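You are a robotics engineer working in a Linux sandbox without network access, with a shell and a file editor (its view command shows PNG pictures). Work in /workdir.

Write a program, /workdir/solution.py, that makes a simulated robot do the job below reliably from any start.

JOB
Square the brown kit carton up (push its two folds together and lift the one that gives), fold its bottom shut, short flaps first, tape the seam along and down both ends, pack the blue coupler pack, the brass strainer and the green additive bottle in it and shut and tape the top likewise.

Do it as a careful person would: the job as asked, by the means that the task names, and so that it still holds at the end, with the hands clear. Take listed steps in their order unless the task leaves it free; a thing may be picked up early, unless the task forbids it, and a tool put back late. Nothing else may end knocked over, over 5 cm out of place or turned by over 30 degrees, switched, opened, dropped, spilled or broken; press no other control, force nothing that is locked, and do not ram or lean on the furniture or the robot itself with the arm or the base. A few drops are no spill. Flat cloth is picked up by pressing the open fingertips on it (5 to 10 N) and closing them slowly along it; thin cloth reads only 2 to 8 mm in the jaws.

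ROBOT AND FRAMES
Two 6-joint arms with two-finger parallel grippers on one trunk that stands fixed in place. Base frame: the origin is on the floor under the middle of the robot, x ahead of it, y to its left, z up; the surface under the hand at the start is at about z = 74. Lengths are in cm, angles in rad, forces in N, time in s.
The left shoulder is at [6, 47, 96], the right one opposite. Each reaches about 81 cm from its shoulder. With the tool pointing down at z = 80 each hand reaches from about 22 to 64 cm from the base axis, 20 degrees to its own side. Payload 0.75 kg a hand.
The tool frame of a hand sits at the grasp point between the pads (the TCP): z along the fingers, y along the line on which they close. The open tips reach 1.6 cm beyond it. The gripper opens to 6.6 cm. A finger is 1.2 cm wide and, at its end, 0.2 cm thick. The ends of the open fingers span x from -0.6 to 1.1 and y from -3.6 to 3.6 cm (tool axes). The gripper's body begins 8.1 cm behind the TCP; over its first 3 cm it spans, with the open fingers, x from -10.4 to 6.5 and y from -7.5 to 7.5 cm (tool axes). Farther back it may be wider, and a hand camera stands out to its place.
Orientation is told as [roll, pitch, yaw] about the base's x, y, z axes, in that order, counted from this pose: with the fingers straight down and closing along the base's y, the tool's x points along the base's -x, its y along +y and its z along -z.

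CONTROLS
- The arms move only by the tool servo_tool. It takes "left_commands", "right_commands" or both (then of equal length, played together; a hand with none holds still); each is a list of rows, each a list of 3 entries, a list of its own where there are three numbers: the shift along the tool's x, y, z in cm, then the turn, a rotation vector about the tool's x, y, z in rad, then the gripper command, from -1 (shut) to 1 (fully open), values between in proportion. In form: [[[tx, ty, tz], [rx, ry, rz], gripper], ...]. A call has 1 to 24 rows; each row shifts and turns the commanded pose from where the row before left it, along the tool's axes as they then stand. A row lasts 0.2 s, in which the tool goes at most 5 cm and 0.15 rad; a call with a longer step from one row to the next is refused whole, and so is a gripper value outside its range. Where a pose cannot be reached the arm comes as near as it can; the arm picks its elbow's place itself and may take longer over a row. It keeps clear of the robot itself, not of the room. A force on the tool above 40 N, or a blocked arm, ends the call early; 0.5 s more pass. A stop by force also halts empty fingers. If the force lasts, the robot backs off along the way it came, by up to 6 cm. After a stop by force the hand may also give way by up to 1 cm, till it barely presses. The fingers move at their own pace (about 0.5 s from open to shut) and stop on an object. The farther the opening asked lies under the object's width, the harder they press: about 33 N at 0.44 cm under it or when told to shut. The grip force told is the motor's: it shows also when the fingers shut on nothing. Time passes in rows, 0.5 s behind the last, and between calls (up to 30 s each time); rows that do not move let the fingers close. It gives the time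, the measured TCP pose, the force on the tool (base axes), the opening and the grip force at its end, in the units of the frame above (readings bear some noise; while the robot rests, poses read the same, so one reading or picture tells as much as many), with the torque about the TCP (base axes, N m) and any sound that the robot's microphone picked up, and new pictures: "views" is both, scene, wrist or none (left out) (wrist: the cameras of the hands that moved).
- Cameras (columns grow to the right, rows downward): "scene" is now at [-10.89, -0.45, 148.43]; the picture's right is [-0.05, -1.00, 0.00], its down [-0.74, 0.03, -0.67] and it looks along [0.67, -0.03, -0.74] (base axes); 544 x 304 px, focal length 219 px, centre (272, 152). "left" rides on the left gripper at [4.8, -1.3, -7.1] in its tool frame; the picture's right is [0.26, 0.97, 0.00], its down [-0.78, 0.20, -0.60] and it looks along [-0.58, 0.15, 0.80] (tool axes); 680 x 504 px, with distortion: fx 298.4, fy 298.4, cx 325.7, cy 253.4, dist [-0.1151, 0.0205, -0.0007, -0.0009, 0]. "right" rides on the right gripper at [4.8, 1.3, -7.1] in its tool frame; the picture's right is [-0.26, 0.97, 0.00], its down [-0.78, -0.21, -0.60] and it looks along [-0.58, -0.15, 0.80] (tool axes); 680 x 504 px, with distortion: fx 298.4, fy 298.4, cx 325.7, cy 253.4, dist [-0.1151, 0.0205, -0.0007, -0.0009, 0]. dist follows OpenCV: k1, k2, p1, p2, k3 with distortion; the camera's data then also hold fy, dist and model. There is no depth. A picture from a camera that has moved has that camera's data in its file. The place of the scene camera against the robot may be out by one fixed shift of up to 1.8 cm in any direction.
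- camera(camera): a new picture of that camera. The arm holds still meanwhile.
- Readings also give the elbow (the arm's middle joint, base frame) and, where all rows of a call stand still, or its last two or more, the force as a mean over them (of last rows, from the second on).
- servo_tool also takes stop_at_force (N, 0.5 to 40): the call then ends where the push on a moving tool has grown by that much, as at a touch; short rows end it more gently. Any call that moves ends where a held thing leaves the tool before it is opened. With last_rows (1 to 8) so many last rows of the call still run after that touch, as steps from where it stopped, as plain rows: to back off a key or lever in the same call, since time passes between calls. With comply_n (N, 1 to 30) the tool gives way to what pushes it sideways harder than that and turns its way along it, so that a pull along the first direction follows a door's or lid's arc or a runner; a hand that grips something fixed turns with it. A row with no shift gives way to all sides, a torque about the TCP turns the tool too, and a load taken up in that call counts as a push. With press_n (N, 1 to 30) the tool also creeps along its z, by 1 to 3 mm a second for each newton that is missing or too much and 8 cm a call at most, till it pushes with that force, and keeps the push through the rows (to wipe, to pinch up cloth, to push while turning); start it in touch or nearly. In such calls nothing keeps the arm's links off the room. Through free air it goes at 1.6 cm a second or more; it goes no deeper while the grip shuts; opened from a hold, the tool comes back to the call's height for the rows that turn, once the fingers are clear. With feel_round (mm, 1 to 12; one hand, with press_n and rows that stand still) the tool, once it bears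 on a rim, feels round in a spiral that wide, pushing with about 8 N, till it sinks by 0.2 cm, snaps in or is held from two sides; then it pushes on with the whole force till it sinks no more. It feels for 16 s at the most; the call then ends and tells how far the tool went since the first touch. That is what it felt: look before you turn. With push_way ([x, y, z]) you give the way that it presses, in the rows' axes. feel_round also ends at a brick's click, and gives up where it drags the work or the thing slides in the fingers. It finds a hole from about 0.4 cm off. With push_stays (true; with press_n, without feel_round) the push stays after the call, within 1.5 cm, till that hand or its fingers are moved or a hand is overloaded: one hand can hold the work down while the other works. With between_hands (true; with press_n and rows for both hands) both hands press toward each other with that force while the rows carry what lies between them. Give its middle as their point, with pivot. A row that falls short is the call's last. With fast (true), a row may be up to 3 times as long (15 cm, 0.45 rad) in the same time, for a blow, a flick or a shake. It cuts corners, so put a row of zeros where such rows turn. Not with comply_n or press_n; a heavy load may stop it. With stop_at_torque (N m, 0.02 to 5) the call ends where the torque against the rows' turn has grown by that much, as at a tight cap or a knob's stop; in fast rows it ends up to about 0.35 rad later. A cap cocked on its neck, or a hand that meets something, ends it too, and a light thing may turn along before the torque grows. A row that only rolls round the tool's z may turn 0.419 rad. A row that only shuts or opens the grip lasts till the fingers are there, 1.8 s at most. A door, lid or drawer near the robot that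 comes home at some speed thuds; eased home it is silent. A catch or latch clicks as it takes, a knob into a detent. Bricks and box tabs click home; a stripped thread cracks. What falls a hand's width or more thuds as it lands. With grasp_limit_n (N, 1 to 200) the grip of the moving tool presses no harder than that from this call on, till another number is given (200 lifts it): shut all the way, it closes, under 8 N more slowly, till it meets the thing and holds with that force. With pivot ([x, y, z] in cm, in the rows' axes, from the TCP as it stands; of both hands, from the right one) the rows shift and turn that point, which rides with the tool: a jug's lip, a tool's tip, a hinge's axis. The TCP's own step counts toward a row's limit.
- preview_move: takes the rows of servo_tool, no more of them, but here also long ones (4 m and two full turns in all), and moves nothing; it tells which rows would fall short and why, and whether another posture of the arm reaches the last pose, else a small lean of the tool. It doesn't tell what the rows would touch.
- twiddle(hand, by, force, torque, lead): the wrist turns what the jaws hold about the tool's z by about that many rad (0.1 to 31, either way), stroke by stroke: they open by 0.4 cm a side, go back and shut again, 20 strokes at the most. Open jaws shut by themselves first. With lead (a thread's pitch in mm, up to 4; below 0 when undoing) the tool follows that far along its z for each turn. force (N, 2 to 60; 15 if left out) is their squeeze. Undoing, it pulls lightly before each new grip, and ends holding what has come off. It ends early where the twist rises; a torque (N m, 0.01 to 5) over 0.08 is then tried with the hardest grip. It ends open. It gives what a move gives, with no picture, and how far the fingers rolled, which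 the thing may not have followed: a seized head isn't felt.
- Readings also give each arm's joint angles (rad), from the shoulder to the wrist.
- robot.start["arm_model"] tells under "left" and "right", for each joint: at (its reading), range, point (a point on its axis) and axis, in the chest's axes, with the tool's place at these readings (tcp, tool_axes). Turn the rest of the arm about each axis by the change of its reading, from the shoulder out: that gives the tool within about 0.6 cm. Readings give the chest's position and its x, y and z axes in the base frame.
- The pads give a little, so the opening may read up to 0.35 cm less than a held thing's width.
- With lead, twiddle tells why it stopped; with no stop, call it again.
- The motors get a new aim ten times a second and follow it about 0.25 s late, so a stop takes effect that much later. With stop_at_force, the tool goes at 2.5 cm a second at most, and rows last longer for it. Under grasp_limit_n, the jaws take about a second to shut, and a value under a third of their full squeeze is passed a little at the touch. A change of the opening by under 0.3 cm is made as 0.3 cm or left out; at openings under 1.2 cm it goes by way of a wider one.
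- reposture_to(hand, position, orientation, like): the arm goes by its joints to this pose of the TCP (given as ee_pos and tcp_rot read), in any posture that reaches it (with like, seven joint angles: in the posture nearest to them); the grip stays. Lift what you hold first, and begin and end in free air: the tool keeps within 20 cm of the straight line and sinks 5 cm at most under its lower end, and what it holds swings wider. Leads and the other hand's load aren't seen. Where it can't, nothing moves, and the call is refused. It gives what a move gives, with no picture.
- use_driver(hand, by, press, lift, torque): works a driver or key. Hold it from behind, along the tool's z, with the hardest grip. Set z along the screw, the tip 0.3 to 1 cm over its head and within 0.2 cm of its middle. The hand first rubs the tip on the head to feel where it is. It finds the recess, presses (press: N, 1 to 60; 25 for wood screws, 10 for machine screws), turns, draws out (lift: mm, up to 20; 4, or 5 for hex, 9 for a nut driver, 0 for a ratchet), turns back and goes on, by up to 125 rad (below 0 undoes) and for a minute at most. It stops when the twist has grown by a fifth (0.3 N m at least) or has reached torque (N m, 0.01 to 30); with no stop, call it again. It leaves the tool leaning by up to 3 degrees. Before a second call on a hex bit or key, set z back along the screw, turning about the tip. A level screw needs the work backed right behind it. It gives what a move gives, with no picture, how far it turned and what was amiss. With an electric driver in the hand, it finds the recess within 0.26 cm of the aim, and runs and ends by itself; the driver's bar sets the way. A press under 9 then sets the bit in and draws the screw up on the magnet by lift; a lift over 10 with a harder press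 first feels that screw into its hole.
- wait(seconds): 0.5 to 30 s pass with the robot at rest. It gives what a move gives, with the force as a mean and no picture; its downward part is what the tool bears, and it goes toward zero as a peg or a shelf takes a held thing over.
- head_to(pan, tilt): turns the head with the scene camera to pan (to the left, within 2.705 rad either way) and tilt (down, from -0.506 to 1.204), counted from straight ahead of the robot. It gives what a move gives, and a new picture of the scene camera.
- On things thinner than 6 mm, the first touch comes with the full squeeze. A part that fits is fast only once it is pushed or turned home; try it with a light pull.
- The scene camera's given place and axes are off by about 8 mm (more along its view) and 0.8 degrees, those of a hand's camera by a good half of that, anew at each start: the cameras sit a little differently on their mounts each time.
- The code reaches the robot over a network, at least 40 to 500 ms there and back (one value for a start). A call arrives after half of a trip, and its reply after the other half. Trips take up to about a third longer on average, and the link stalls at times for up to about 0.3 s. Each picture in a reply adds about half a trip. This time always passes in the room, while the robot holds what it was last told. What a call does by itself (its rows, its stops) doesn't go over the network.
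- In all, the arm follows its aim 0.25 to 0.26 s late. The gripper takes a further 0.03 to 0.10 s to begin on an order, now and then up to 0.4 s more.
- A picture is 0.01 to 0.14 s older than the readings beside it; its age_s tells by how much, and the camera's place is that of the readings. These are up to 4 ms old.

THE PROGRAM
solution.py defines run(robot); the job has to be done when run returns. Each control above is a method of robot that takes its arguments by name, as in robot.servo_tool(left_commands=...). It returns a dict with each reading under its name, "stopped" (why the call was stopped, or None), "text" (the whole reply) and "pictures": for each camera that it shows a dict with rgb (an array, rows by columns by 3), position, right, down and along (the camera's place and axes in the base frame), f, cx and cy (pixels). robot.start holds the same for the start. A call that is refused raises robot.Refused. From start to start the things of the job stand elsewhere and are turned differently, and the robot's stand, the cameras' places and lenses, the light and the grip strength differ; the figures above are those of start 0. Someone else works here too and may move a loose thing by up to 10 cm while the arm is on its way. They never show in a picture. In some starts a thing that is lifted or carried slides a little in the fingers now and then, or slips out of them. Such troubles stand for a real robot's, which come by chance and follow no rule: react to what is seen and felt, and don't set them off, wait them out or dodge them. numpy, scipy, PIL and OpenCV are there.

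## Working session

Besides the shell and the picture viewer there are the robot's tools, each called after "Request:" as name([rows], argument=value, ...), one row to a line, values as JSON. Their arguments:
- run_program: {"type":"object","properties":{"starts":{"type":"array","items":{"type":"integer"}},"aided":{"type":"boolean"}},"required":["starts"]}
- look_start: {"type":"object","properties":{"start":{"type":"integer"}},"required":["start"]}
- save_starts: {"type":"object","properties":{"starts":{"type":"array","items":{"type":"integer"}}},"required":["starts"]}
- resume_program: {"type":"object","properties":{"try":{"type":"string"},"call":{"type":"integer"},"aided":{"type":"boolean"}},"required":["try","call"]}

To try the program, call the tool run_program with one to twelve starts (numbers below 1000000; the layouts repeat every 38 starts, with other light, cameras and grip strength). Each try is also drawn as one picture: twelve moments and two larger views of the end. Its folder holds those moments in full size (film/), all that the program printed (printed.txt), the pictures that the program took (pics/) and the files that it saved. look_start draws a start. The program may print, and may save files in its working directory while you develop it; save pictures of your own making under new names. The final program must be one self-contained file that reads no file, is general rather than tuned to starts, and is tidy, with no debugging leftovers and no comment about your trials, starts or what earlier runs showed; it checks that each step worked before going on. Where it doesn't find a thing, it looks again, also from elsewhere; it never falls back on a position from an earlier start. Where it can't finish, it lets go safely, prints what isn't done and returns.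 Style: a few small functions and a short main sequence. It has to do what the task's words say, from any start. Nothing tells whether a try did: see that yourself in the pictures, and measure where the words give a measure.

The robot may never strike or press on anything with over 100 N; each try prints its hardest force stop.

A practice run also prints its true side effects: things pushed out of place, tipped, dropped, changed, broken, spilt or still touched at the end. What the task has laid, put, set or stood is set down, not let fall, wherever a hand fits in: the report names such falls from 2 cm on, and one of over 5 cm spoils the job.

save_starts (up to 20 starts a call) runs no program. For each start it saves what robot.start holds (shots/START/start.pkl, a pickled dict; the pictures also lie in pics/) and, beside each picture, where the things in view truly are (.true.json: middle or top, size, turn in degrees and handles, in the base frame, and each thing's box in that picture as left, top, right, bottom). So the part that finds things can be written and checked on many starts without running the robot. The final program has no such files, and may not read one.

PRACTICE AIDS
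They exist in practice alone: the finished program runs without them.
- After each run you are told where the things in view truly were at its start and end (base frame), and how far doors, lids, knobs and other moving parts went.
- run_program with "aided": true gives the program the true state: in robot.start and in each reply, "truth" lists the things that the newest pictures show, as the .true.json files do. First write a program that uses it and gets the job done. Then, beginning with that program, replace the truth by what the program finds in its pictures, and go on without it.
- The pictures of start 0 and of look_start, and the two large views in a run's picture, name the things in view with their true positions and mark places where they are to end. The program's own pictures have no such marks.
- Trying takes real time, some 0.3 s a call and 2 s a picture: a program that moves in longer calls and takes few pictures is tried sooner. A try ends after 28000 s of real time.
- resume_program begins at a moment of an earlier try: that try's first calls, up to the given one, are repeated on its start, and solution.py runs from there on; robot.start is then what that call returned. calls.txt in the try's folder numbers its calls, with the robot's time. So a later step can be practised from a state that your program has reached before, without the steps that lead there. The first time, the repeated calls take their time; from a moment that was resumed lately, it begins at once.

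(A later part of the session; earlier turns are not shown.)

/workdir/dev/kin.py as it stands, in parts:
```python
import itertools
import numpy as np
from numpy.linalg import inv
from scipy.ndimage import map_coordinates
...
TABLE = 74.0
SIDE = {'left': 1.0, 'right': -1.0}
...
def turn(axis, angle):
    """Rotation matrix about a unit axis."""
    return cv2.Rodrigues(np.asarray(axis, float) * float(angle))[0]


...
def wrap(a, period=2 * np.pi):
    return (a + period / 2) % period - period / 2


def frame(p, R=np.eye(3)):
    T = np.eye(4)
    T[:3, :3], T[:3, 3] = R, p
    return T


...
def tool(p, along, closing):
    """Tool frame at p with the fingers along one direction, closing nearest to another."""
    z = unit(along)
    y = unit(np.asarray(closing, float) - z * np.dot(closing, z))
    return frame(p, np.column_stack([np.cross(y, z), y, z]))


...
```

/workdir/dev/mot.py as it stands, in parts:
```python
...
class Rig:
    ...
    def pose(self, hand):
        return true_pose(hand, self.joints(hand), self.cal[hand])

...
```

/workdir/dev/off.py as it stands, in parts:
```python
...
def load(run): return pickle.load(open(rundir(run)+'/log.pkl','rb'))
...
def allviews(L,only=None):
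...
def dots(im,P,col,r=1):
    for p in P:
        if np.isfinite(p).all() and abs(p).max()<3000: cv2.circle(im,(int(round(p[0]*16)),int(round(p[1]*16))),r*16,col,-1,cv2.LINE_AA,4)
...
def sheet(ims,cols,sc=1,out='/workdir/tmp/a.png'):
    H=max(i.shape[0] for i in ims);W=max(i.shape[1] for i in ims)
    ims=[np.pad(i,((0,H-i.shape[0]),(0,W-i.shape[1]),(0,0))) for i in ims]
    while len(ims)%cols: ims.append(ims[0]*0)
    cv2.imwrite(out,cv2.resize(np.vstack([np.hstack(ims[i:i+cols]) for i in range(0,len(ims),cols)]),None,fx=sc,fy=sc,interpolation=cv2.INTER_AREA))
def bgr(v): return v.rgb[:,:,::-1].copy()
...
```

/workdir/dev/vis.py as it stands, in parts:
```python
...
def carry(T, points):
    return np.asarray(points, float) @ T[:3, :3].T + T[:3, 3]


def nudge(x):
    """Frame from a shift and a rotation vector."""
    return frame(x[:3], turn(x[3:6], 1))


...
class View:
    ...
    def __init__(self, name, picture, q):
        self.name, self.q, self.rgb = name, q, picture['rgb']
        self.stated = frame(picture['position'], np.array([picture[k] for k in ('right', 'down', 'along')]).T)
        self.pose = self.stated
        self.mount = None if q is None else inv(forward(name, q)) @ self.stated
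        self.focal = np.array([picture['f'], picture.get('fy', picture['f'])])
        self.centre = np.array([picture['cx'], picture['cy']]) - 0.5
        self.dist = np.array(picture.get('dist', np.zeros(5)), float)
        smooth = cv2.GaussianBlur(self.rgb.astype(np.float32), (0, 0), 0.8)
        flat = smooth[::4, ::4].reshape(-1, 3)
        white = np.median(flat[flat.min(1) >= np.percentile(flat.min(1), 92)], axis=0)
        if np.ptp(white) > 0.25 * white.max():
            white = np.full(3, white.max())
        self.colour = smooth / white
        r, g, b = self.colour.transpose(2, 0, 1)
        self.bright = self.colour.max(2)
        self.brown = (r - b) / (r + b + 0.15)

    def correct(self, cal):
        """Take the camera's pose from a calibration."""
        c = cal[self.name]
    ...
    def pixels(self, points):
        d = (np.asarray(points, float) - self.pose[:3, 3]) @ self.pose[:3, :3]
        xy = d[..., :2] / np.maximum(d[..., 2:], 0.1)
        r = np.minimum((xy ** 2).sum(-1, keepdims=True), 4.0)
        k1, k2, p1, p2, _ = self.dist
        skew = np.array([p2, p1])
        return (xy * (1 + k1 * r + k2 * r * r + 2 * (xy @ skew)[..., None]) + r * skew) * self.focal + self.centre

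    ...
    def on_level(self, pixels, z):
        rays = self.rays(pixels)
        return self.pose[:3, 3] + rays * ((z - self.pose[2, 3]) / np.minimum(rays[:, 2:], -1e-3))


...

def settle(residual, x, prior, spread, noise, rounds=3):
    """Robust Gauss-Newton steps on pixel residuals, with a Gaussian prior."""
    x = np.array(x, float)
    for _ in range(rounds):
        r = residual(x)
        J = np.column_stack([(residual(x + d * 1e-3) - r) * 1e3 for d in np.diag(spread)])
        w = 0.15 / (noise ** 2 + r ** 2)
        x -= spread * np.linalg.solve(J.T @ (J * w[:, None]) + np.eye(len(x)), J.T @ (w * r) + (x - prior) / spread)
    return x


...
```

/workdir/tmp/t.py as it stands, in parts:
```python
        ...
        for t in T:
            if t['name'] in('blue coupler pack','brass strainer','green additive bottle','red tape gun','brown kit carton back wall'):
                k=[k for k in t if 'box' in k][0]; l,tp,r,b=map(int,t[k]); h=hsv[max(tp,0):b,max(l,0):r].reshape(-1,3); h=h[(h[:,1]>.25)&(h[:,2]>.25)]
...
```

```bash
cd /workdir && sed -i "s/if t\['name'\] in(/if 'box' in t and t['name'] in(/" tmp/t.py && python3 tmp/t.py
```

```text
('blue coupler pack', False) 67 [[214.71, 216.34, 218.69, 220.64, 223.24], [0.34, 0.46, 0.59, 0.65, 0.67], [0.53, 0.7, 0.9, 0.97, 1.01]]
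('blue coupler pack', True) 38 [[215.19, 216.34, 218.47, 219.68, 220.82], [0.42, 0.47, 0.53, 0.58, 0.6], [0.69, 0.77, 0.86, 0.91, 0.94]]
('brass strainer', False) 66 [[41.99, 42.99, 44.22, 45.26, 46.5], [0.32, 0.35, 0.37, 0.43, 0.45], [0.5, 0.57, 0.66, 0.72, 0.79]]
('brass strainer', True) 20 [[41.93, 42.58, 44.38, 45.89, 46.13], [0.3, 0.3, 0.33, 0.37, 0.37], [0.47, 0.64, 0.69, 0.77, 0.78]]
('brown kit carton back wall', False) 74 [[32.88, 33.49, 34.32, 35.66, 36.99], [0.29, 0.3, 0.33, 0.35, 0.37], [0.76, 0.8, 0.85, 0.89, 0.93]]
('brown kit carton back wall', True) 38 [[33.11, 33.52, 34.37, 36.72, 38.37], [0.26, 0.29, 0.32, 0.34, 0.35], [0.76, 0.82, 0.87, 0.9, 0.92]]
('green additive bottle', False) 64 [[132.39, 134.53, 137.25, 139.96, 221.9], [0.31, 0.43, 0.46, 0.48, 0.55], [0.47, 0.61, 0.69, 0.75, 0.81]]
('green additive bottle', True) 24 [[128.13, 130.95, 134.93, 139.07, 141.48], [0.34, 0.36, 0.39, 0.41, 0.43], [0.58, 0.61, 0.67, 0.73, 0.76]]
('red', False) 13 [[1.71, 1.89, 2.54, 3.75, 4.33], [0.53, 0.56, 0.58, 0.61, 0.62], [0.65, 0.7, 0.79, 0.87, 0.88]]
('red', True) 13 [[1.78, 1.96, 3.4, 4.24, 4.69], [0.53, 0.56, 0.59, 0.6, 0.62], [0.83, 0.84, 0.87, 0.88, 0.89]]
('roll', False) 13 [[29.02, 29.63, 30.69, 33.23, 34.31], [0.33, 0.46, 0.55, 0.59, 0.59], [0.6, 0.7, 0.77, 0.82, 0.83]]
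('roll', True) 13 [[28.81, 28.96, 29.56, 30.18, 30.69], [0.54, 0.55, 0.58, 0.6, 0.6], [0.74, 0.76, 0.8, 0.83, 0.87]]
7
  [ 0.8 -0.6 -1.2 -0.   0.8 -0.1]
  [-0.1 -0.  -0.4  0.3 -0.1 -0.2 -0.3 -0.4 -0.1  2.1 -1.   1.3  0. ]
  [-0.4  0.4 -0.1 -0.4  0.1  0.3 -0.6  0.1 -0.2  0.5  1.9  2.5 -0. ]
3
  [-1.3  0.4  2.  -0.6 -0.5  0.1]
  [-0.9 -0.3  0.1  0.2 -1.  -0.8  1.3  0.2 -0.5 -1.1 -1.3  3.5  0. ]
  [-0.1 -0.3 -0.9 -0.  -0.1 -0.1 -1.8 -0.3  0.2  2.9 -0.5  0.5  0. ]
30
  [ 0.4 -0.8 -0.6  0.3  0.3 -0.5]
  [-0.4 -0.1 -0.2  0.6  0.  -0.   0.9 -0.  -0.2 -1.6 -0.7  1.2  0. ]
  [ 0.2 -0.4 -0.3  0.2  0.1  0.2 -1.   0.2 -0.2  1.7  1.7  1.7 -0. ]
18
  [-0.6 -0.7  1.4  0.5 -0.8 -0.4]
  [-0.2  0.3 -0.1  0.2  0.1  0.1 -1.   0.1  0.2  0.   3.4  0.4  0.1]
  [-0.2 -0.1 -0.  -0.   0.1  0.2  1.4 -0.3  0.2 -0.9 -0.6  2.4 -0. ]
```

```bash
cd /workdir
python3 - <<'EOF'
s=open('/workdir/dev/vis.py').read()
if 'self.hue' not in s:
    s=s.replace("""        self.brown = (r - b) / (r + b + 0.15)
""","""        self.brown = (r - b) / (r + b + 0.15)
        self.hue = cv2.cvtColor(cv2.GaussianBlur(self.colour.astype(np.float32), (0, 0), 0.8), cv2.COLOR_RGB2HSV)[..., 0]
        self.vivid = np.ptp(self.colour, axis=2) / (self.bright + 0.2)
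""")
    open('/workdir/dev/vis.py','w').write(s)
EOF
cat > dev/fit.py <<'EOF'


# ---------------------------------------------------------------- the loose things

COMPASS = np.array([np.cos(np.arange(24) * np.pi / 12), np.sin(np.arange(24) * np.pi / 12)])


def block(xs, ys, zs):
    return np.array(list(itertools.product(xs, ys, zs)), float)


def rod(a, b, radius, sides=6):
    """Corners of a prism from a to b."""
    R = tool(0, np.subtract(b, a), Z + 1e-3 * Y)[:3, :3]
    ring = np.array([radius * R @ turn(Z, 2 * np.pi * k / sides)[:, 0] for k in range(sides)])
    return np.vstack([ring + a, ring + b])


Thing = namedtuple('Thing', 'name hues parts')
PACK = Thing('blue coupler pack', (200, 240), [block((-4.5, 4.5), (-2.4, 2.4), (0, 3.4))])
STRAINER = Thing('brass strainer', (39, 54), [np.vstack([rod([-2.6, 0, 1.2], [2.6, 0, 1.2], 1.35),
                                                          rod([0.9, 2.1, 1.2], [1.2, 2.6, 1.2], 1.1)])])
BOTTLE = Thing('green additive bottle', (110, 165), [np.vstack([block((-2.5, 2.5), (-0.85, 0.85), (0, 4.9)),
                                                                 block((-1.75, 1.75), (-1.6, 1.6), (0, 4.9))])])
GUN = Thing('tape gun', (-14, 14), [rod([3.9, 1, 5.4], [3.9, 1, 5.45], 3.65, 24), block((-15.35, -2), (-2.7, -0.6), (1, 4))])


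def patches(view, thing):
    """For each patch of a thing's colour: how far it reaches each way, and where nothing cuts it off."""
    low, high = thing.hues
    mask = ((view.hue - low) % 360 < high - low) & (view.vivid > 0.17)
    mask = cv2.morphologyEx(mask.astype(np.uint8), cv2.MORPH_CLOSE, np.ones((3, 3)))
    cover = cv2.erode(((view.bright < 0.33) & (view.vivid < 0.12)).astype(np.uint8), np.ones((3, 3)))
    cover = cv2.dilate(cover, np.ones((11, 11)), borderType=cv2.BORDER_CONSTANT, borderValue=1)
    found = []
    for line in cv2.findContours(mask, cv2.RETR_LIST, cv2.CHAIN_APPROX_NONE)[0]:
        if cv2.contourArea(line, True) < -12:
            far = line[(line[:, 0] @ COMPASS).argmax(0), 0]
            found.append([(far * COMPASS.T).sum(1), 1 - cover[far[:, 1], far[:, 0]]])
    return np.reshape(found, (-1, 2, 24))


def fit_thing(view, found, thing, T, spread):
    """Move a thing's frame till its parts fill their patches; gives the misfit in cm and the frame."""
    def reaches(x):
        return np.array([(view.pixels(carry(T @ nudge(x), p)) @ COMPASS).max(0) + x[6] for p in thing.parts])
    x = prior = np.zeros(7)
    scale = view.focal[0] / np.linalg.norm(T[:3, 3] - view.pose[:3, 3])
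    seen, sure = found[np.abs(reaches(x)[:, None] - found[:, 0]).sum(2).argmin(1)].transpose(1, 0, 2)
    for noise in (1.0, 0.3, 0.1):
        x = settle(lambda x: ((reaches(x) - seen) * sure).ravel(), x, prior, np.r_[spread, 1] + 1e-6, noise * scale, 2, 20 * noise)
    off = (reaches(x) - seen) / scale
    return np.minimum(np.where(sure, np.abs(off), np.maximum(-off, 0.35)), 2).mean(), T @ nudge(x)


def find_thing(view, thing):
    """Frame of a thing on the table, or None where the view doesn't show it."""
    found, best = patches(view, thing), (0.4, None)
    part = thing.parts[0]
    for reach, _ in found:
        middle = view.on_level(COMPASS @ reach / 12, TABLE + part[:, 2].mean())[0]
        size = reach.mean() / (view.pixels(part - part.mean(0) + middle) @ COMPASS).max(0).mean()
        if 0.55 < size < 1.5 and 18 < middle[0] < 76 and abs(middle[1]) < 85:
            for yaw in np.arange(12) * np.pi / 6:
                start = frame(middle, turn(Z, yaw)) @ frame(-part.mean(0))
                best = min(best, fit_thing(view, found, thing, start, [9, 9, 0, 0, 0, 1]), key=lambda b: b[0])
    find_thing.misfit = best[0]
    return best[1]
EOF
python3 - <<'EOF'
s=open('/workdir/dev/vis.py').read()
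s=s.replace("def settle(residual, x, prior, spread, noise, rounds=3):","def settle(residual, x, prior, spread, noise, rounds=3, trust=0.15):").replace("w = 0.15 / (noise","w = trust / (noise")
open('/workdir/dev/vis.py','w').write(s)
s=open('/workdir/dev/kin.py').read()
if 'namedtuple' not in s: open('/workdir/dev/kin.py','w').write(s.replace("import itertools\n","import itertools\nfrom collections import namedtuple\n"))
EOF
echo "kin vis mot cal fit" > dev/BASE
cat > tmp/t.py <<'EOF'
exec(open('/workdir/dev/off.py').read())
ims=[]
for s in (7,3,30,18):
    L=load('52.%d'%s); V=[v for v in allviews(L) if v.n>1]; tr={}
    for v in V: tr.update(v.truth)
    for v in V:
        o=[]; t0=time.time()
        for th in (PACK,STRAINER,BOTTLE,GUN):
            T=find_thing(v,th); t=tr[th.name if th is not GUN else 'red tape gun']
            o.append(' '*22 if T is None else '%5.1f%5.1f%5.0f (%.2f)'%(*(T[:2,3]-t['centre'][:2]+(T[:2,1]*1.0 if th is STRAINER else 0)),wrap(np.degrees(np.arctan2(T[1,0],T[0,0]))-t['yaw'],180 if th.name[:2] in('bl','gr') else 360),find_thing.misfit))
        print('%2d %2d %s'%(s,v.n,v.name[0]),'|'.join(o),'%.1fs'%(time.time()-t0))
EOF
python3 tmp/t.py
```

```text
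 7  3 s   0.3 -0.4    2 (0.11)| -0.1  0.0  -14 (0.12)| -0.6 -0.3   72 (0.18)| -0.2  0.0    0 (0.26) 0.2s
 7  4 r   0.3 -0.0   -1 (0.05)|  0.1 -0.1    1 (0.10)| -0.2  1.8   33 (0.31)|                       0.1s
 7  4 l                       |  0.1 -0.2   -0 (0.08)|  0.4 -0.5   11 (0.20)| -0.8 -0.3    4 (0.11) 0.1s
 7  5 r                       |  0.0 -0.6  127 (0.26)|                      | -0.9 -0.1    1 (0.23) 0.1s
 7  5 l                       |                      |                      | -0.9 -0.0    2 (0.27) 0.1s
 7  6 r                       |                      |                      | -0.9  0.1   -1 (0.32) 0.1s
 7  6 l   0.3 -0.5   -1 (0.04)|  0.1 -0.3   -1 (0.09)|  0.3 -2.3  -34 (0.21)| -0.5 -0.5    1 (0.32) 0.2s
 7  7 r                       |                      |                      |                       0.1s
 7  7 l   0.2 -0.5   -1 (0.05)|  0.1 -0.1   -3 (0.15)| -0.1 -1.9   -9 (0.20)| -0.7 -0.1    2 (0.27) 0.1s
 7  8 r                       |                      |                      | -1.0  0.0    0 (0.28) 0.1s
 7  8 l   0.2 -0.3   -0 (0.08)| -0.1 -0.3   -0 (0.06)|  0.0 -0.8   10 (0.20)| -0.6 -0.3    4 (0.15) 0.1s
 7  9 s   0.3 -0.4    2 (0.11)| -0.2 -0.1   -2 (0.14)| -0.6 -0.3   72 (0.18)| -0.3  0.0    0 (0.26) 0.2s
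 7 10 s   0.3 -0.4    1 (0.11)| -0.1 -0.1  -11 (0.12)| -0.6 -0.3   72 (0.18)| -0.2  0.0    0 (0.26) 0.2s
 7 12 r                       |                      |                      | -0.9 -0.2   -1 (0.15) 0.1s
 7 18 l   0.4 -0.2   -1 (0.04)|  0.2 -0.2   -0 (0.08)|                      |                       0.1s
 7 19 l                       |  0.2 -0.2   -1 (0.06)|  0.9 -1.1   -3 (0.13)|                       0.1s
 7 20 l                       |                      |  0.5 -0.6   10 (0.17)|                       0.0s
 3  3 s   0.6 -0.6    5 (0.27)|  0.8 -0.7   -1 (0.14)|  1.6 -0.4    7 (0.26)|  0.5 -0.6   -1 (0.28) 0.2s
 3  4 r   0.8 -0.7   -1 (0.15)|  1.0 -0.6   -1 (0.10)|  0.6  1.3   -2 (0.12)|                       0.1s
 3  4 l   1.5 -0.9   -3 (0.07)| -0.1 -2.2 -123 (0.26)|                      |                       0.1s
 3  5 r                       |  1.2 -0.5   -0 (0.08)|                      | -0.8  0.1   -6 (0.20) 0.1s
 3  5 l                       |                      |                      |                       0.1s
 3  6 r                       |                      |                      | -0.5 -0.3   -0 (0.18) 0.1s
 3  6 l  -9.8  1.9   -3 (0.10)| -6.1  0.9   -6 (0.07)|                      |                       0.2s
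 3  7 r   0.9 -0.8   -1 (0.19)|  1.0 -1.2   -3 (0.08)|  1.2  0.6   -1 (0.12)|                       0.1s
 3  7 l  -5.5  4.9   -2 (0.12)| -3.5  2.9   -2 (0.27)|                      |                       0.2s
 3  8 r   0.7 -0.8   -1 (0.18)|                      |                      | -0.5 -0.4   -1 (0.26) 0.1s
 3  8 l  -1.8  0.1   -4 (0.08)| -0.7  0.2   -2 (0.14)|                      |                       0.2s
 3  9 s   1.1 -0.8   -1 (0.11)|  0.8 -0.7   -1 (0.13)|  1.4 -0.4    7 (0.24)|  0.4 -0.5   -1 (0.32) 0.2s
 3 10 s   1.1 -0.8   -1 (0.11)|  0.8 -0.7   -1 (0.14)|  1.5 -0.5    3 (0.22)|  0.5 -0.6   -1 (0.28) 0.2s
 3 12 r                       |                      |                      | -0.2 -0.3   -1 (0.10) 0.1s
 3 14 l  -1.9 -2.4   -7 (0.31)|                      |                      |                       0.0s
 3 15 l  -1.9 -2.3   -7 (0.09)| -0.9 -1.8   -2 (0.12)|                      |                       0.1s
 3 16 l  -2.5 -3.7   -5 (0.09)| -2.0 -2.4   -5 (0.06)| -0.5 -2.2  -10 (0.21)|                       0.1s
30  3 s   0.0 -0.5    3 (0.20)|  0.5 -0.4   -0 (0.08)|  0.8 -0.3    7 (0.25)| -0.1  0.1    0 (0.30) 0.2s
30  4 r   0.4 -0.5   -5 (0.23)|  0.1 -0.1   -7 (0.06)| -0.2  1.4   -2 (0.08)|                       0.1s
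30  4 l  -0.2 -0.4    0 (0.18)|                      |  0.5 -0.1    2 (0.30)|                       0.1s
30  5 r                       |  0.2  0.0    1 (0.04)|                      | -0.9  0.1   -1 (0.22) 0.1s
30  5 l                       |                      |                      | -0.8 -0.3    3 (0.28) 0.1s
30  6 r                       |                      |                      | -0.8 -0.0    1 (0.13) 0.1s
30  6 l  -0.1 -0.4    0 (0.04)|                      |  0.2 -0.6  -14 (0.17)| -0.8 -0.5    4 (0.23) 0.1s
30  7 r  -0.0 -0.0    1 (0.18)|  0.1 -0.1    2 (0.07)|  0.3  1.4    4 (0.12)|                       0.2s
30  7 l  -0.0 -0.3    0 (0.06)| -0.3  0.0    3 (0.20)| -0.1 -0.5    3 (0.08)| -0.8 -0.1    3 (0.34) 0.1s
30  8 r  -0.1 -0.2    0 (0.09)|  0.0  0.0   -6 (0.06)| -0.3  1.1   -1 (0.22)| -0.8  0.0   -0 (0.16) 0.2s
30  8 l                       |  0.2 -0.2    0 (0.06)|  0.4 -0.1    6 (0.12)|                       0.1s
30  9 s   0.1 -0.6    2 (0.21)|  0.3 -0.5    3 (0.12)|  0.8 -0.3    8 (0.32)| -0.1  0.1    0 (0.32) 0.2s
30 10 s   0.1 -0.5    3 (0.17)|  0.5 -0.4   -0 (0.08)|  0.8 -0.3    8 (0.32)| -0.1  0.1    0 (0.30) 0.2s
30 12 r                       |                      |                      | -0.7 -0.1   -0 (0.16) 0.1s
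30 14 l   0.0 -0.2   -0 (0.13)|                      |                      |                       0.0s
30 15 l  -0.5 -0.2   -1 (0.04)|  0.1  0.1   -0 (0.04)|  0.6 -0.3  -30 (0.19)|                       0.1s
30 16 l  -0.4 -0.4    1 (0.37)|                      |  0.7 -0.3    3 (0.16)|                       0.1s
18  3 s   0.1  1.3    2 (0.25)| -0.2  0.5   -1 (0.10)|  0.4  0.5   -5 (0.21)|  0.4  0.6    1 (0.27) 0.2s
18  4 r                       | -0.5  0.6    3 (0.06)|                      |                       0.0s
18  4 l  -0.5  0.8    0 (0.07)| -0.4  0.7   -1 (0.08)|                      | -0.1  1.2   -4 (0.18) 0.1s
18  5 r   0.0  1.6    1 (0.18)|                      |  0.3  1.3   11 (0.15)|                       0.1s
18  5 l                       |                      | -0.3  0.3  -10 (0.20)|  0.1  0.3    4 (0.27) 0.1s
18  6 r                       |                      |  0.2  1.3   19 (0.25)|  0.0  0.5    3 (0.17) 0.1s
18  6 l  -0.6  0.9    1 (0.21)| -0.6  0.7    0 (0.06)|                      |  0.4 -0.3    4 (0.24) 0.1s
18  7 r                       | -0.3  0.9   -1 (0.20)|                      |                       0.0s
18  7 l  -0.6  1.0    0 (0.15)| -0.5  0.8    2 (0.07)|                      |  0.2  0.3    4 (0.31) 0.1s
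18  8 r                       |                      | -0.5  2.1   11 (0.22)| -0.2  0.7    3 (0.35) 0.2s
18  8 l   0.2  0.7   30 (0.36)| -0.5  0.6   -0 (0.06)|  0.5 -0.1    5 (0.22)|                       0.1s
18  9 s  -0.6  0.4    2 (0.12)| -0.2  0.5   -1 (0.10)|  0.3  0.6    0 (0.21)|  0.4  0.7    1 (0.26) 0.2s
18 10 s  -0.6  0.4    2 (0.11)| -0.2  0.5   -1 (0.10)|  0.3  0.6    0 (0.21)|  0.4  0.6    1 (0.30) 0.2s
18 12 r                       |                      |                      |  0.3  0.6    1 (0.14) 0.1s
18 14 l  -1.2  1.0    0 (0.15)|                      |                      |                       0.0s
18 15 l                       | -0.7  0.7   -0 (0.05)|  0.6 -0.5   45 (0.12)|                       0.1s
18 16 l                       |                      | -0.5  0.9    1 (0.18)|                       0.0s
```

```bash
cd /workdir && cat > tmp/t.py <<'EOF'
exec(open('/workdir/dev/off.py').read())
ims=[]
for s,sel in ((7,'10s 4r 6l 7l 19l 20l'),(30,'10s 4r 7r 15l 16l 8l')):
    L=load('52.%d'%s); V=[v for v in allviews(L) if v.n>1]; tr={}
    for v in V: tr.update(v.truth)
    for th,ss in ((BOTTLE,sel),(GUN,'10s 5r 6r 8r 12r 7l')):
      for v in V:
        if '%d%s'%(v.n,v.name[0]) not in ss.split(): continue
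        t=tr[th.name if th is not GUN else 'red tape gun']; T=frame([*t['centre'][:2],TABLE],turn(Z,np.radians(t['yaw'])))
        P=[v.pixels(carry(T,p)) for p in th.parts]; A=np.vstack(P); c=(A.min(0)+A.max(0))/2; k=300/(np.ptp(A,axis=0).max()*1.4)
        M=np.array([[k,0,150-k*c[0]],[0,k,150-k*c[1]]]); im=cv2.warpAffine(bgr(v),M,(300,300),flags=cv2.INTER_CUBIC)
        m=(((v.hue-th.hues[0])%360<th.hues[1]-th.hues[0])&(v.vivid>.17)).astype(np.uint8)*255; m=cv2.warpAffine(m,M,(300,300))
        cv2.drawContours(im,cv2.findContours((m>127).astype(np.uint8),cv2.RETR_LIST,1)[0],-1,(255,0,255),1)
        for p in P: cv2.polylines(im,[cv2.convexHull((p*k+M[:,2]).astype(np.int32))],True,(0,255,255),1)
        ims.append(im)
sheet(ims,6,1)
EOF
python3 tmp/t.py
```

```text
(no output)
```

View /workdir/tmp/a.png

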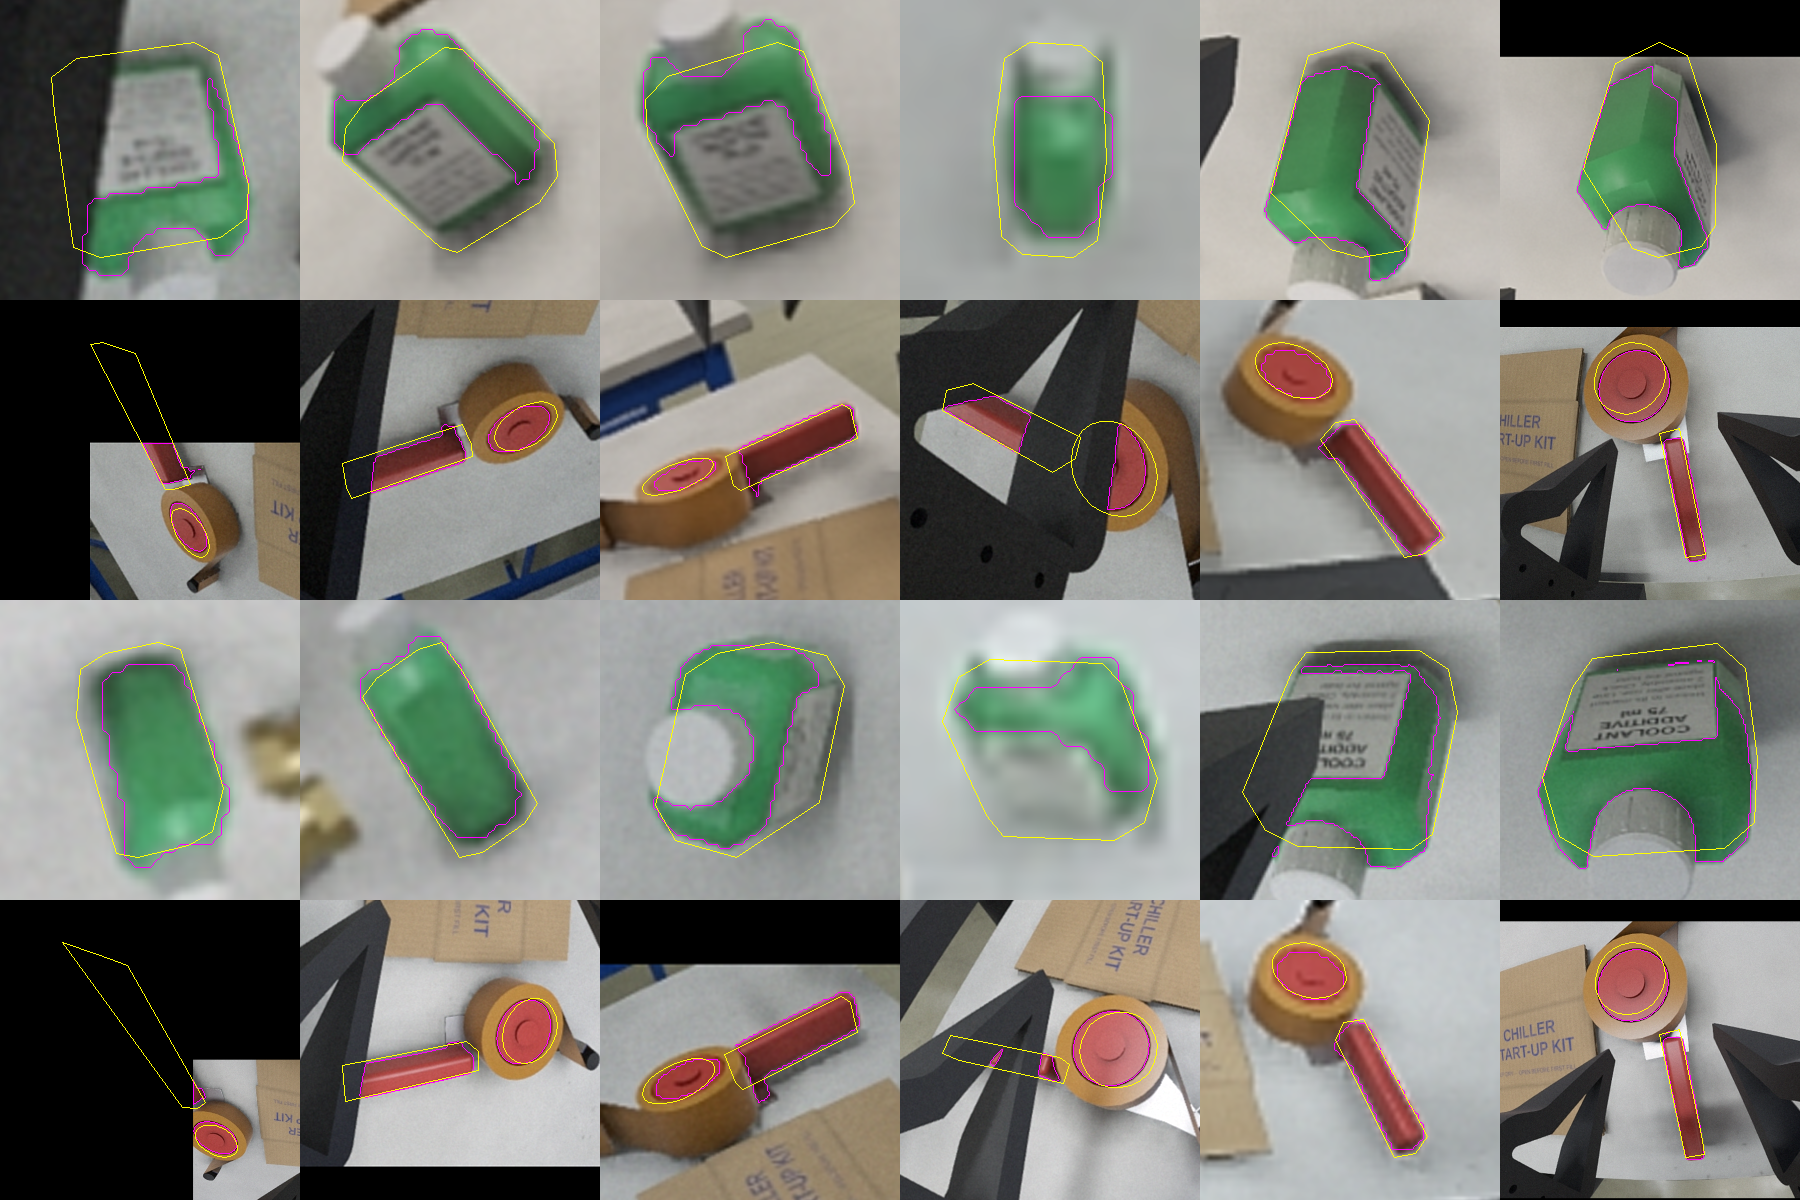

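```bash
cd /workdir && cat > tmp/t.py <<'EOF'
exec(open('/workdir/dev/off.py').read())
ims=[]
for run in ('52.7','52.3','52.30','52.18','8'):
    L=load(run); V=[v for v in allviews(L) if v.n<10]
    for h in SIDE:
        W=[v for v in V if v.name==h]; v=W[-1]; b=np.max([w.bright for w in W],0)
        cal=L[-1]['rig']['cal'][h]
        for s in (-1,1):
            v.pose=v.mount; p0=v.pixels([[x,s*3.3,1.6] for x in(0,.3,.6)])
            v.pose=v.mount@nudge(cal); p1=v.pixels([[x,s*3.3,1.6] for x in(0,.3,.6)])
            c=p0[1]; k=4; M=np.array([[k,0,150-k*c[0]],[0,k,150-k*c[1]]]); im=cv2.cvtColor(cv2.warpAffine((np.clip(b,0,1)*255).astype(np.uint8),M,(300,300),flags=cv2.INTER_CUBIC),cv2.COLOR_GRAY2BGR)
            dots(im,p0*k+M[:,2],(0,0,255),3); dots(im,p1*k+M[:,2],(0,200,0),3); ims.append(im)
        print(run,h,v.mount[:3,3],v.reply[h+'_grip_width'],v.focal)
sheet([ims[i+4*j] for i in range(4) for j in range(5)],5,.9)
EOF
python3 tmp/t.py
```

```text
52.7 left [ 4.73 -1.3  -7.09] 6.6 [298.4 298.4]
52.7 right [ 4.94  1.32 -7.09] 6.6 [298.4 298.4]
52.3 left [ 4.82 -1.27 -7.17] 6.6 [298.4 298.4]
52.3 right [ 4.89  1.28 -7.19] 6.6 [298.4 298.4]
52.30 left [ 4.7  -1.27 -7.07] 6.59 [298.4 298.4]
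52.30 right [ 4.86  1.27 -7.07] 6.59 [298.4 298.4]
52.18 left [ 4.8  -1.31 -7.  ] 6.61 [298.4 298.4]
52.18 right [ 4.93  1.31 -7.13] 6.61 [298.4 298.4]
8 left [ 4.75 -1.35 -7.03] 6.6 [298.4 298.4]
8 right [ 4.85  1.33 -7.08] 6.6 [298.4 298.4]
```

View /workdir/tmp/a.png

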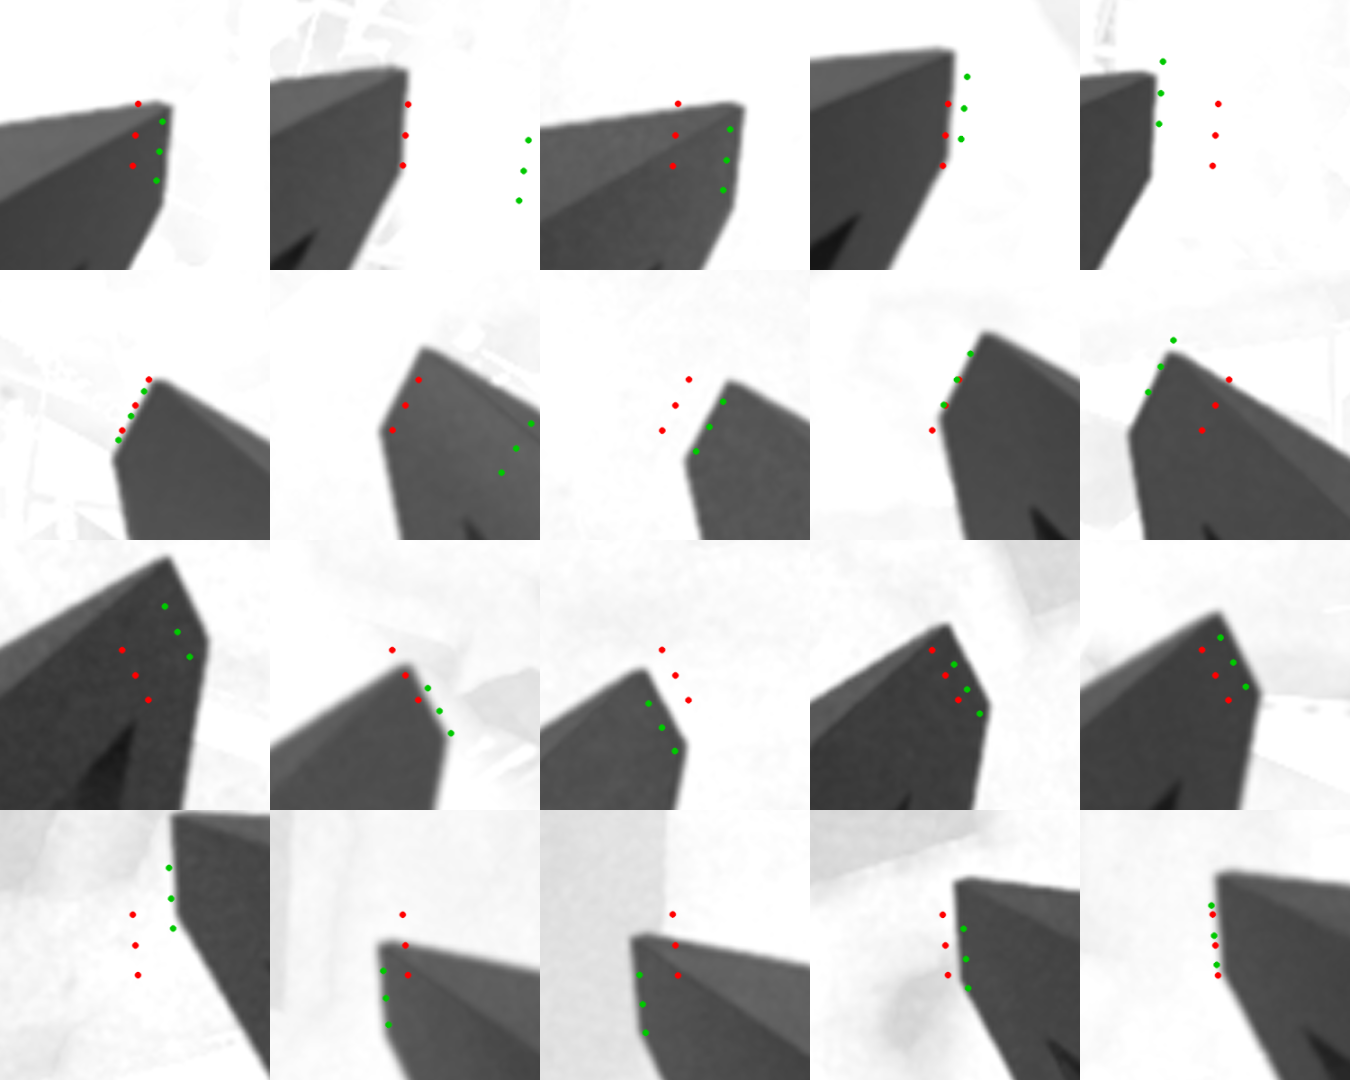

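```bash
cd /workdir && cat > dev/fit.py <<'EOF'


# ---------------------------------------------------------------- the loose things

COMPASS = np.array([np.cos(np.arange(24) * np.pi / 12), np.sin(np.arange(24) * np.pi / 12)])


def block(xs, ys, zs):
    return np.array(list(itertools.product(xs, ys, zs)), float)


def rod(a, b, radius, sides=6):
    """Corners of a prism from a to b."""
    R = tool(0, np.subtract(b, a), Z + 1e-3 * Y)[:3, :3]
    ring = np.array([radius * R @ turn(Z, 2 * np.pi * k / sides)[:, 0] for k in range(sides)])
    return np.vstack([ring + a, ring + b])


Thing = namedtuple('Thing', 'name hues vivid parts')
Sighting = namedtuple('Sighting', 'misfit frame seen sure')
PACK = Thing('blue coupler pack', (200, 240), (0.2, 1), [block((-4.5, 4.5), (-2.4, 2.4), (0, 3.4))])
STRAINER = Thing('brass strainer', (39, 54), (0.15, 1), [np.vstack([rod([-2.6, 0, 1.2], [2.6, 0, 1.2], 1.35),
                                                                     rod([0.9, 2.1, 1.2], [1.2, 2.6, 1.2], 1.1)])])
BOTTLE = Thing('green additive bottle', (105, 165), (0.07, 1), [np.vstack([block((-2.5, 2.5), (-0.85, 0.85), (0, 5.8)),
                                                                            block((-1.75, 1.75), (-1.6, 1.6), (0, 5.8))])])
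GUN = Thing('tape gun', (-14, 14), (0.25, 1), [rod([3.2, 1, 5.4], [3.2, 1, 5.45], 3.65, 24), block((-15.5, -2.6), (-2.7, -0.6), (1, 4))])
SHEET = Thing('flat carton', (26, 42), (0.14, 0.38), [block((-11, 26), (-13.1, 13.1), (0, 0.9))])


def patches(view, thing):
    """For each patch of a thing's colour: how far it reaches each way, and where nothing cuts it off."""
    (low, high), (dull, gaudy) = thing.hues, thing.vivid
    mask = ((view.hue - low) % 360 < high - low) & (view.vivid > dull) & (view.vivid < gaudy)
    mask = cv2.morphologyEx(mask.astype(np.uint8), cv2.MORPH_CLOSE, np.ones((3, 3)))
    cover = cv2.erode(((view.bright < 0.33) & (view.vivid < 0.12)).astype(np.uint8), np.ones((3, 3)))
    cover = cv2.dilate(cover, np.ones((11, 11)), borderType=cv2.BORDER_CONSTANT, borderValue=1)
    found = []
    for line in cv2.findContours(mask, cv2.RETR_LIST, cv2.CHAIN_APPROX_NONE)[0]:
        if cv2.contourArea(line, True) < -12:
            far = line[(line[:, 0] @ COMPASS).argmax(0), 0]
            found.append([(far * COMPASS.T).sum(1), 1 - cover[far[:, 1], far[:, 0]]])
    return np.reshape(found, (-1, 2, 24))


def reaches(view, thing, T):
    return np.array([(view.pixels(carry(T, p)) @ COMPASS).max(0) for p in thing.parts])


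def fit_thing(view, found, thing, T, spread):
    """Move a thing's frame till its parts fill the nearest patches."""
    def residual(x):
        return reaches(view, thing, T @ nudge(x)) + x[6] - seen
    x = prior = np.zeros(7)
    scale = view.focal[0] / np.linalg.norm(T[:3, 3] - view.pose[:3, 3])
    seen, sure = found[np.abs(reaches(view, thing, T)[:, None] - found[:, 0]).sum(2).argmin(1)].transpose(1, 0, 2)
    for noise in (1.0, 0.3, 0.1):
        x = settle(lambda x: (residual(x) * sure).ravel(), x, prior, np.r_[spread, 1] + 1e-6, noise * scale, 2, 20 * noise)
    off = residual(x) / scale
    return Sighting(np.minimum(np.where(sure, np.abs(off), np.maximum(-off, 0.35)), 2).mean(), T @ nudge(x), seen, sure)


def find_thing(view, thing, yaws=np.arange(12) * np.pi / 6):
    """The best sighting of a thing on the table, or None where the view doesn't show it."""
    found, part, sightings = patches(view, thing), thing.parts[0], []
    for reach, _ in found:
        middle = view.on_level(COMPASS @ reach / 12, TABLE + part[:, 2].mean())[0]
        size = reach.mean() / (view.pixels(part - part.mean(0) + middle) @ COMPASS).max(0).mean()
        if 0.55 < size < 1.5 and 18 < middle[0] < 76 and abs(middle[1]) < 85:
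            sightings += [fit_thing(view, found, thing, frame(middle, turn(Z, yaw)) @ frame(-part.mean(0)), [9, 9, 0, 0, 0, 1])
                          for yaw in yaws]
    return min((s for s in sightings if s.misfit < 0.4), key=lambda s: s.misfit, default=None)
EOF
cat > tmp/t.py <<'EOF'
exec(open('/workdir/dev/off.py').read())
from scipy.optimize import least_squares
R=[]
for run in ('52.7','52.30','52.18','8'):
    L=load(run); V=[v for v in allviews(L) if 1<v.n<(30 if run!='8' else 10) and v.name in SIDE]; tr={}
    for v in V: tr.update(v.truth)
    R.append((V,tr))
M={'bottle':(BOTTLE,lambda p:[np.vstack([block((-p[0],p[0]),(-p[1],p[1]),(p[5],p[4])),block((-p[2],p[2]),(-p[3],p[3]),(p[5],p[4]))])],[2.5,.85,1.75,1.6,5.8,0]),
 'strainer':(STRAINER,lambda p:[np.vstack([rod([-p[0],0,p[5]],[p[0],0,p[5]],p[1]),rod([p[2]-.3,p[3]-.45,p[5]],[p[2],p[3],p[5]],p[4])])],[2.6,1.35,1.2,2.6,1.1,1.2]),
 'pack':(PACK,lambda p:[block((-p[0],p[0]),(-p[1],p[1]),p[2:4])],[4.5,2.4,0,3.4]),
 'gun':(GUN,lambda p:[rod([3.2,p[0],p[1]],[3.2,p[0],p[1]+.05],p[2],24),block(p[3:5],(-1.65-p[5],-1.65+p[5]),p[6:8])],[1,5.4,3.65,-15.5,-2.6,1.05,1,4])}
for k,(th,f,p0) in M.items():
    S=[[(v,s) for v in V for s in [find_thing(v,th)] if s] for V,tr in R]
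    x0=[(lambda T:[*T[:2,3],np.arctan2(T[1,0],T[0,0])])(min(s,key=lambda a:a[1].misfit)[1].frame) for s in S]
    def res(x):
        t=th._replace(parts=f(x[12:]))
        return np.concatenate([((reaches(v,t,frame([*x[3*i:3*i+2],TABLE],turn(Z,x[3*i+2])))-s.seen)*s.sure).ravel() for i,ss in enumerate(S) for v,s in ss])
    r=least_squares(res,np.r_[np.ravel(x0),p0],loss='cauchy',f_scale=1.)
    print(k,r.x[12:],'med',np.median(np.abs(r.fun[r.fun!=0])),[len(s) for s in S])
    for i,(V,tr) in enumerate(R):
        t=tr[th.name if th is not GUN else 'red tape gun']; print('   ',r.x[3*i:3*i+2]-t['centre'][:2],wrap(np.degrees(r.x[3*i+2])-t['yaw'],180).round(1),t.get('handles') and np.subtract(t['handles'][0],t['centre']),t['size'])
EOF
python3 tmp/t.py
```

```text
bottle [2.44 0.84 1.76 1.5  5.66 0.63] med 0.7291525001019465 [8, 9, 8, 6]
    [ 0.09 -0.29] 1.4 None [5.0, 3.2, 7.8]
    [-0.01 -0.19] 0.4 None [5.0, 3.2, 7.8]
    [-0.29  0.84] 5.1 None [5.0, 3.2, 7.8]
    [ 0.5 -0.1] 0.1 None [5.0, 3.2, 7.8]
strainer [2.53 1.2  1.3  2.78 0.79 1.23] med 0.6157040608477473 [8, 8, 7, 8]
    [ 0.94 -0.74] -1.8 None [5.2, 4.7, 2.4]
    [ 0.11 -1.02] -0.4 None [5.2, 4.7, 2.4]
    [-0.27 -0.38] 1.5 None [5.2, 4.7, 2.4]
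    [1.22 0.57] -1.5 None [5.2, 4.7, 2.4]
pack [4.38 2.27 0.16 3.37] med 0.6707993259003615 [5, 9, 6, 5]
    [ 0.26 -0.3 ] -0.3 None [9.0, 4.8, 3.4]
    [-0.14 -0.31] 0.2 None [9.0, 4.8, 3.4]
    [-0.65  0.94] 1.3 None [9.0, 4.8, 3.4]
    [ 0.34 -0.01] -0.3 None [9.0, 4.8, 3.4]
gun [  0.85   5.3    3.58 -15.39  -2.84   0.97   0.93   4.09] med 0.7502363370004801 [9, 7, 7, 6]
    [-0.14 -0.03] 0.1 [-9.2 -2.5  0. ] [30.7, 12.5, 5.8]
    [-0.07  0.14] 0.4 [-9.2 -2.5  0. ] [30.7, 12.5, 5.8]
    [0.83 0.73] 1.2 [-9.2 -2.5  0. ] [30.7, 12.5, 5.8]
    [1.13 0.26] 1.2 [-9.2 -2.5  0. ] [30.7, 12.5, 5.8]
```

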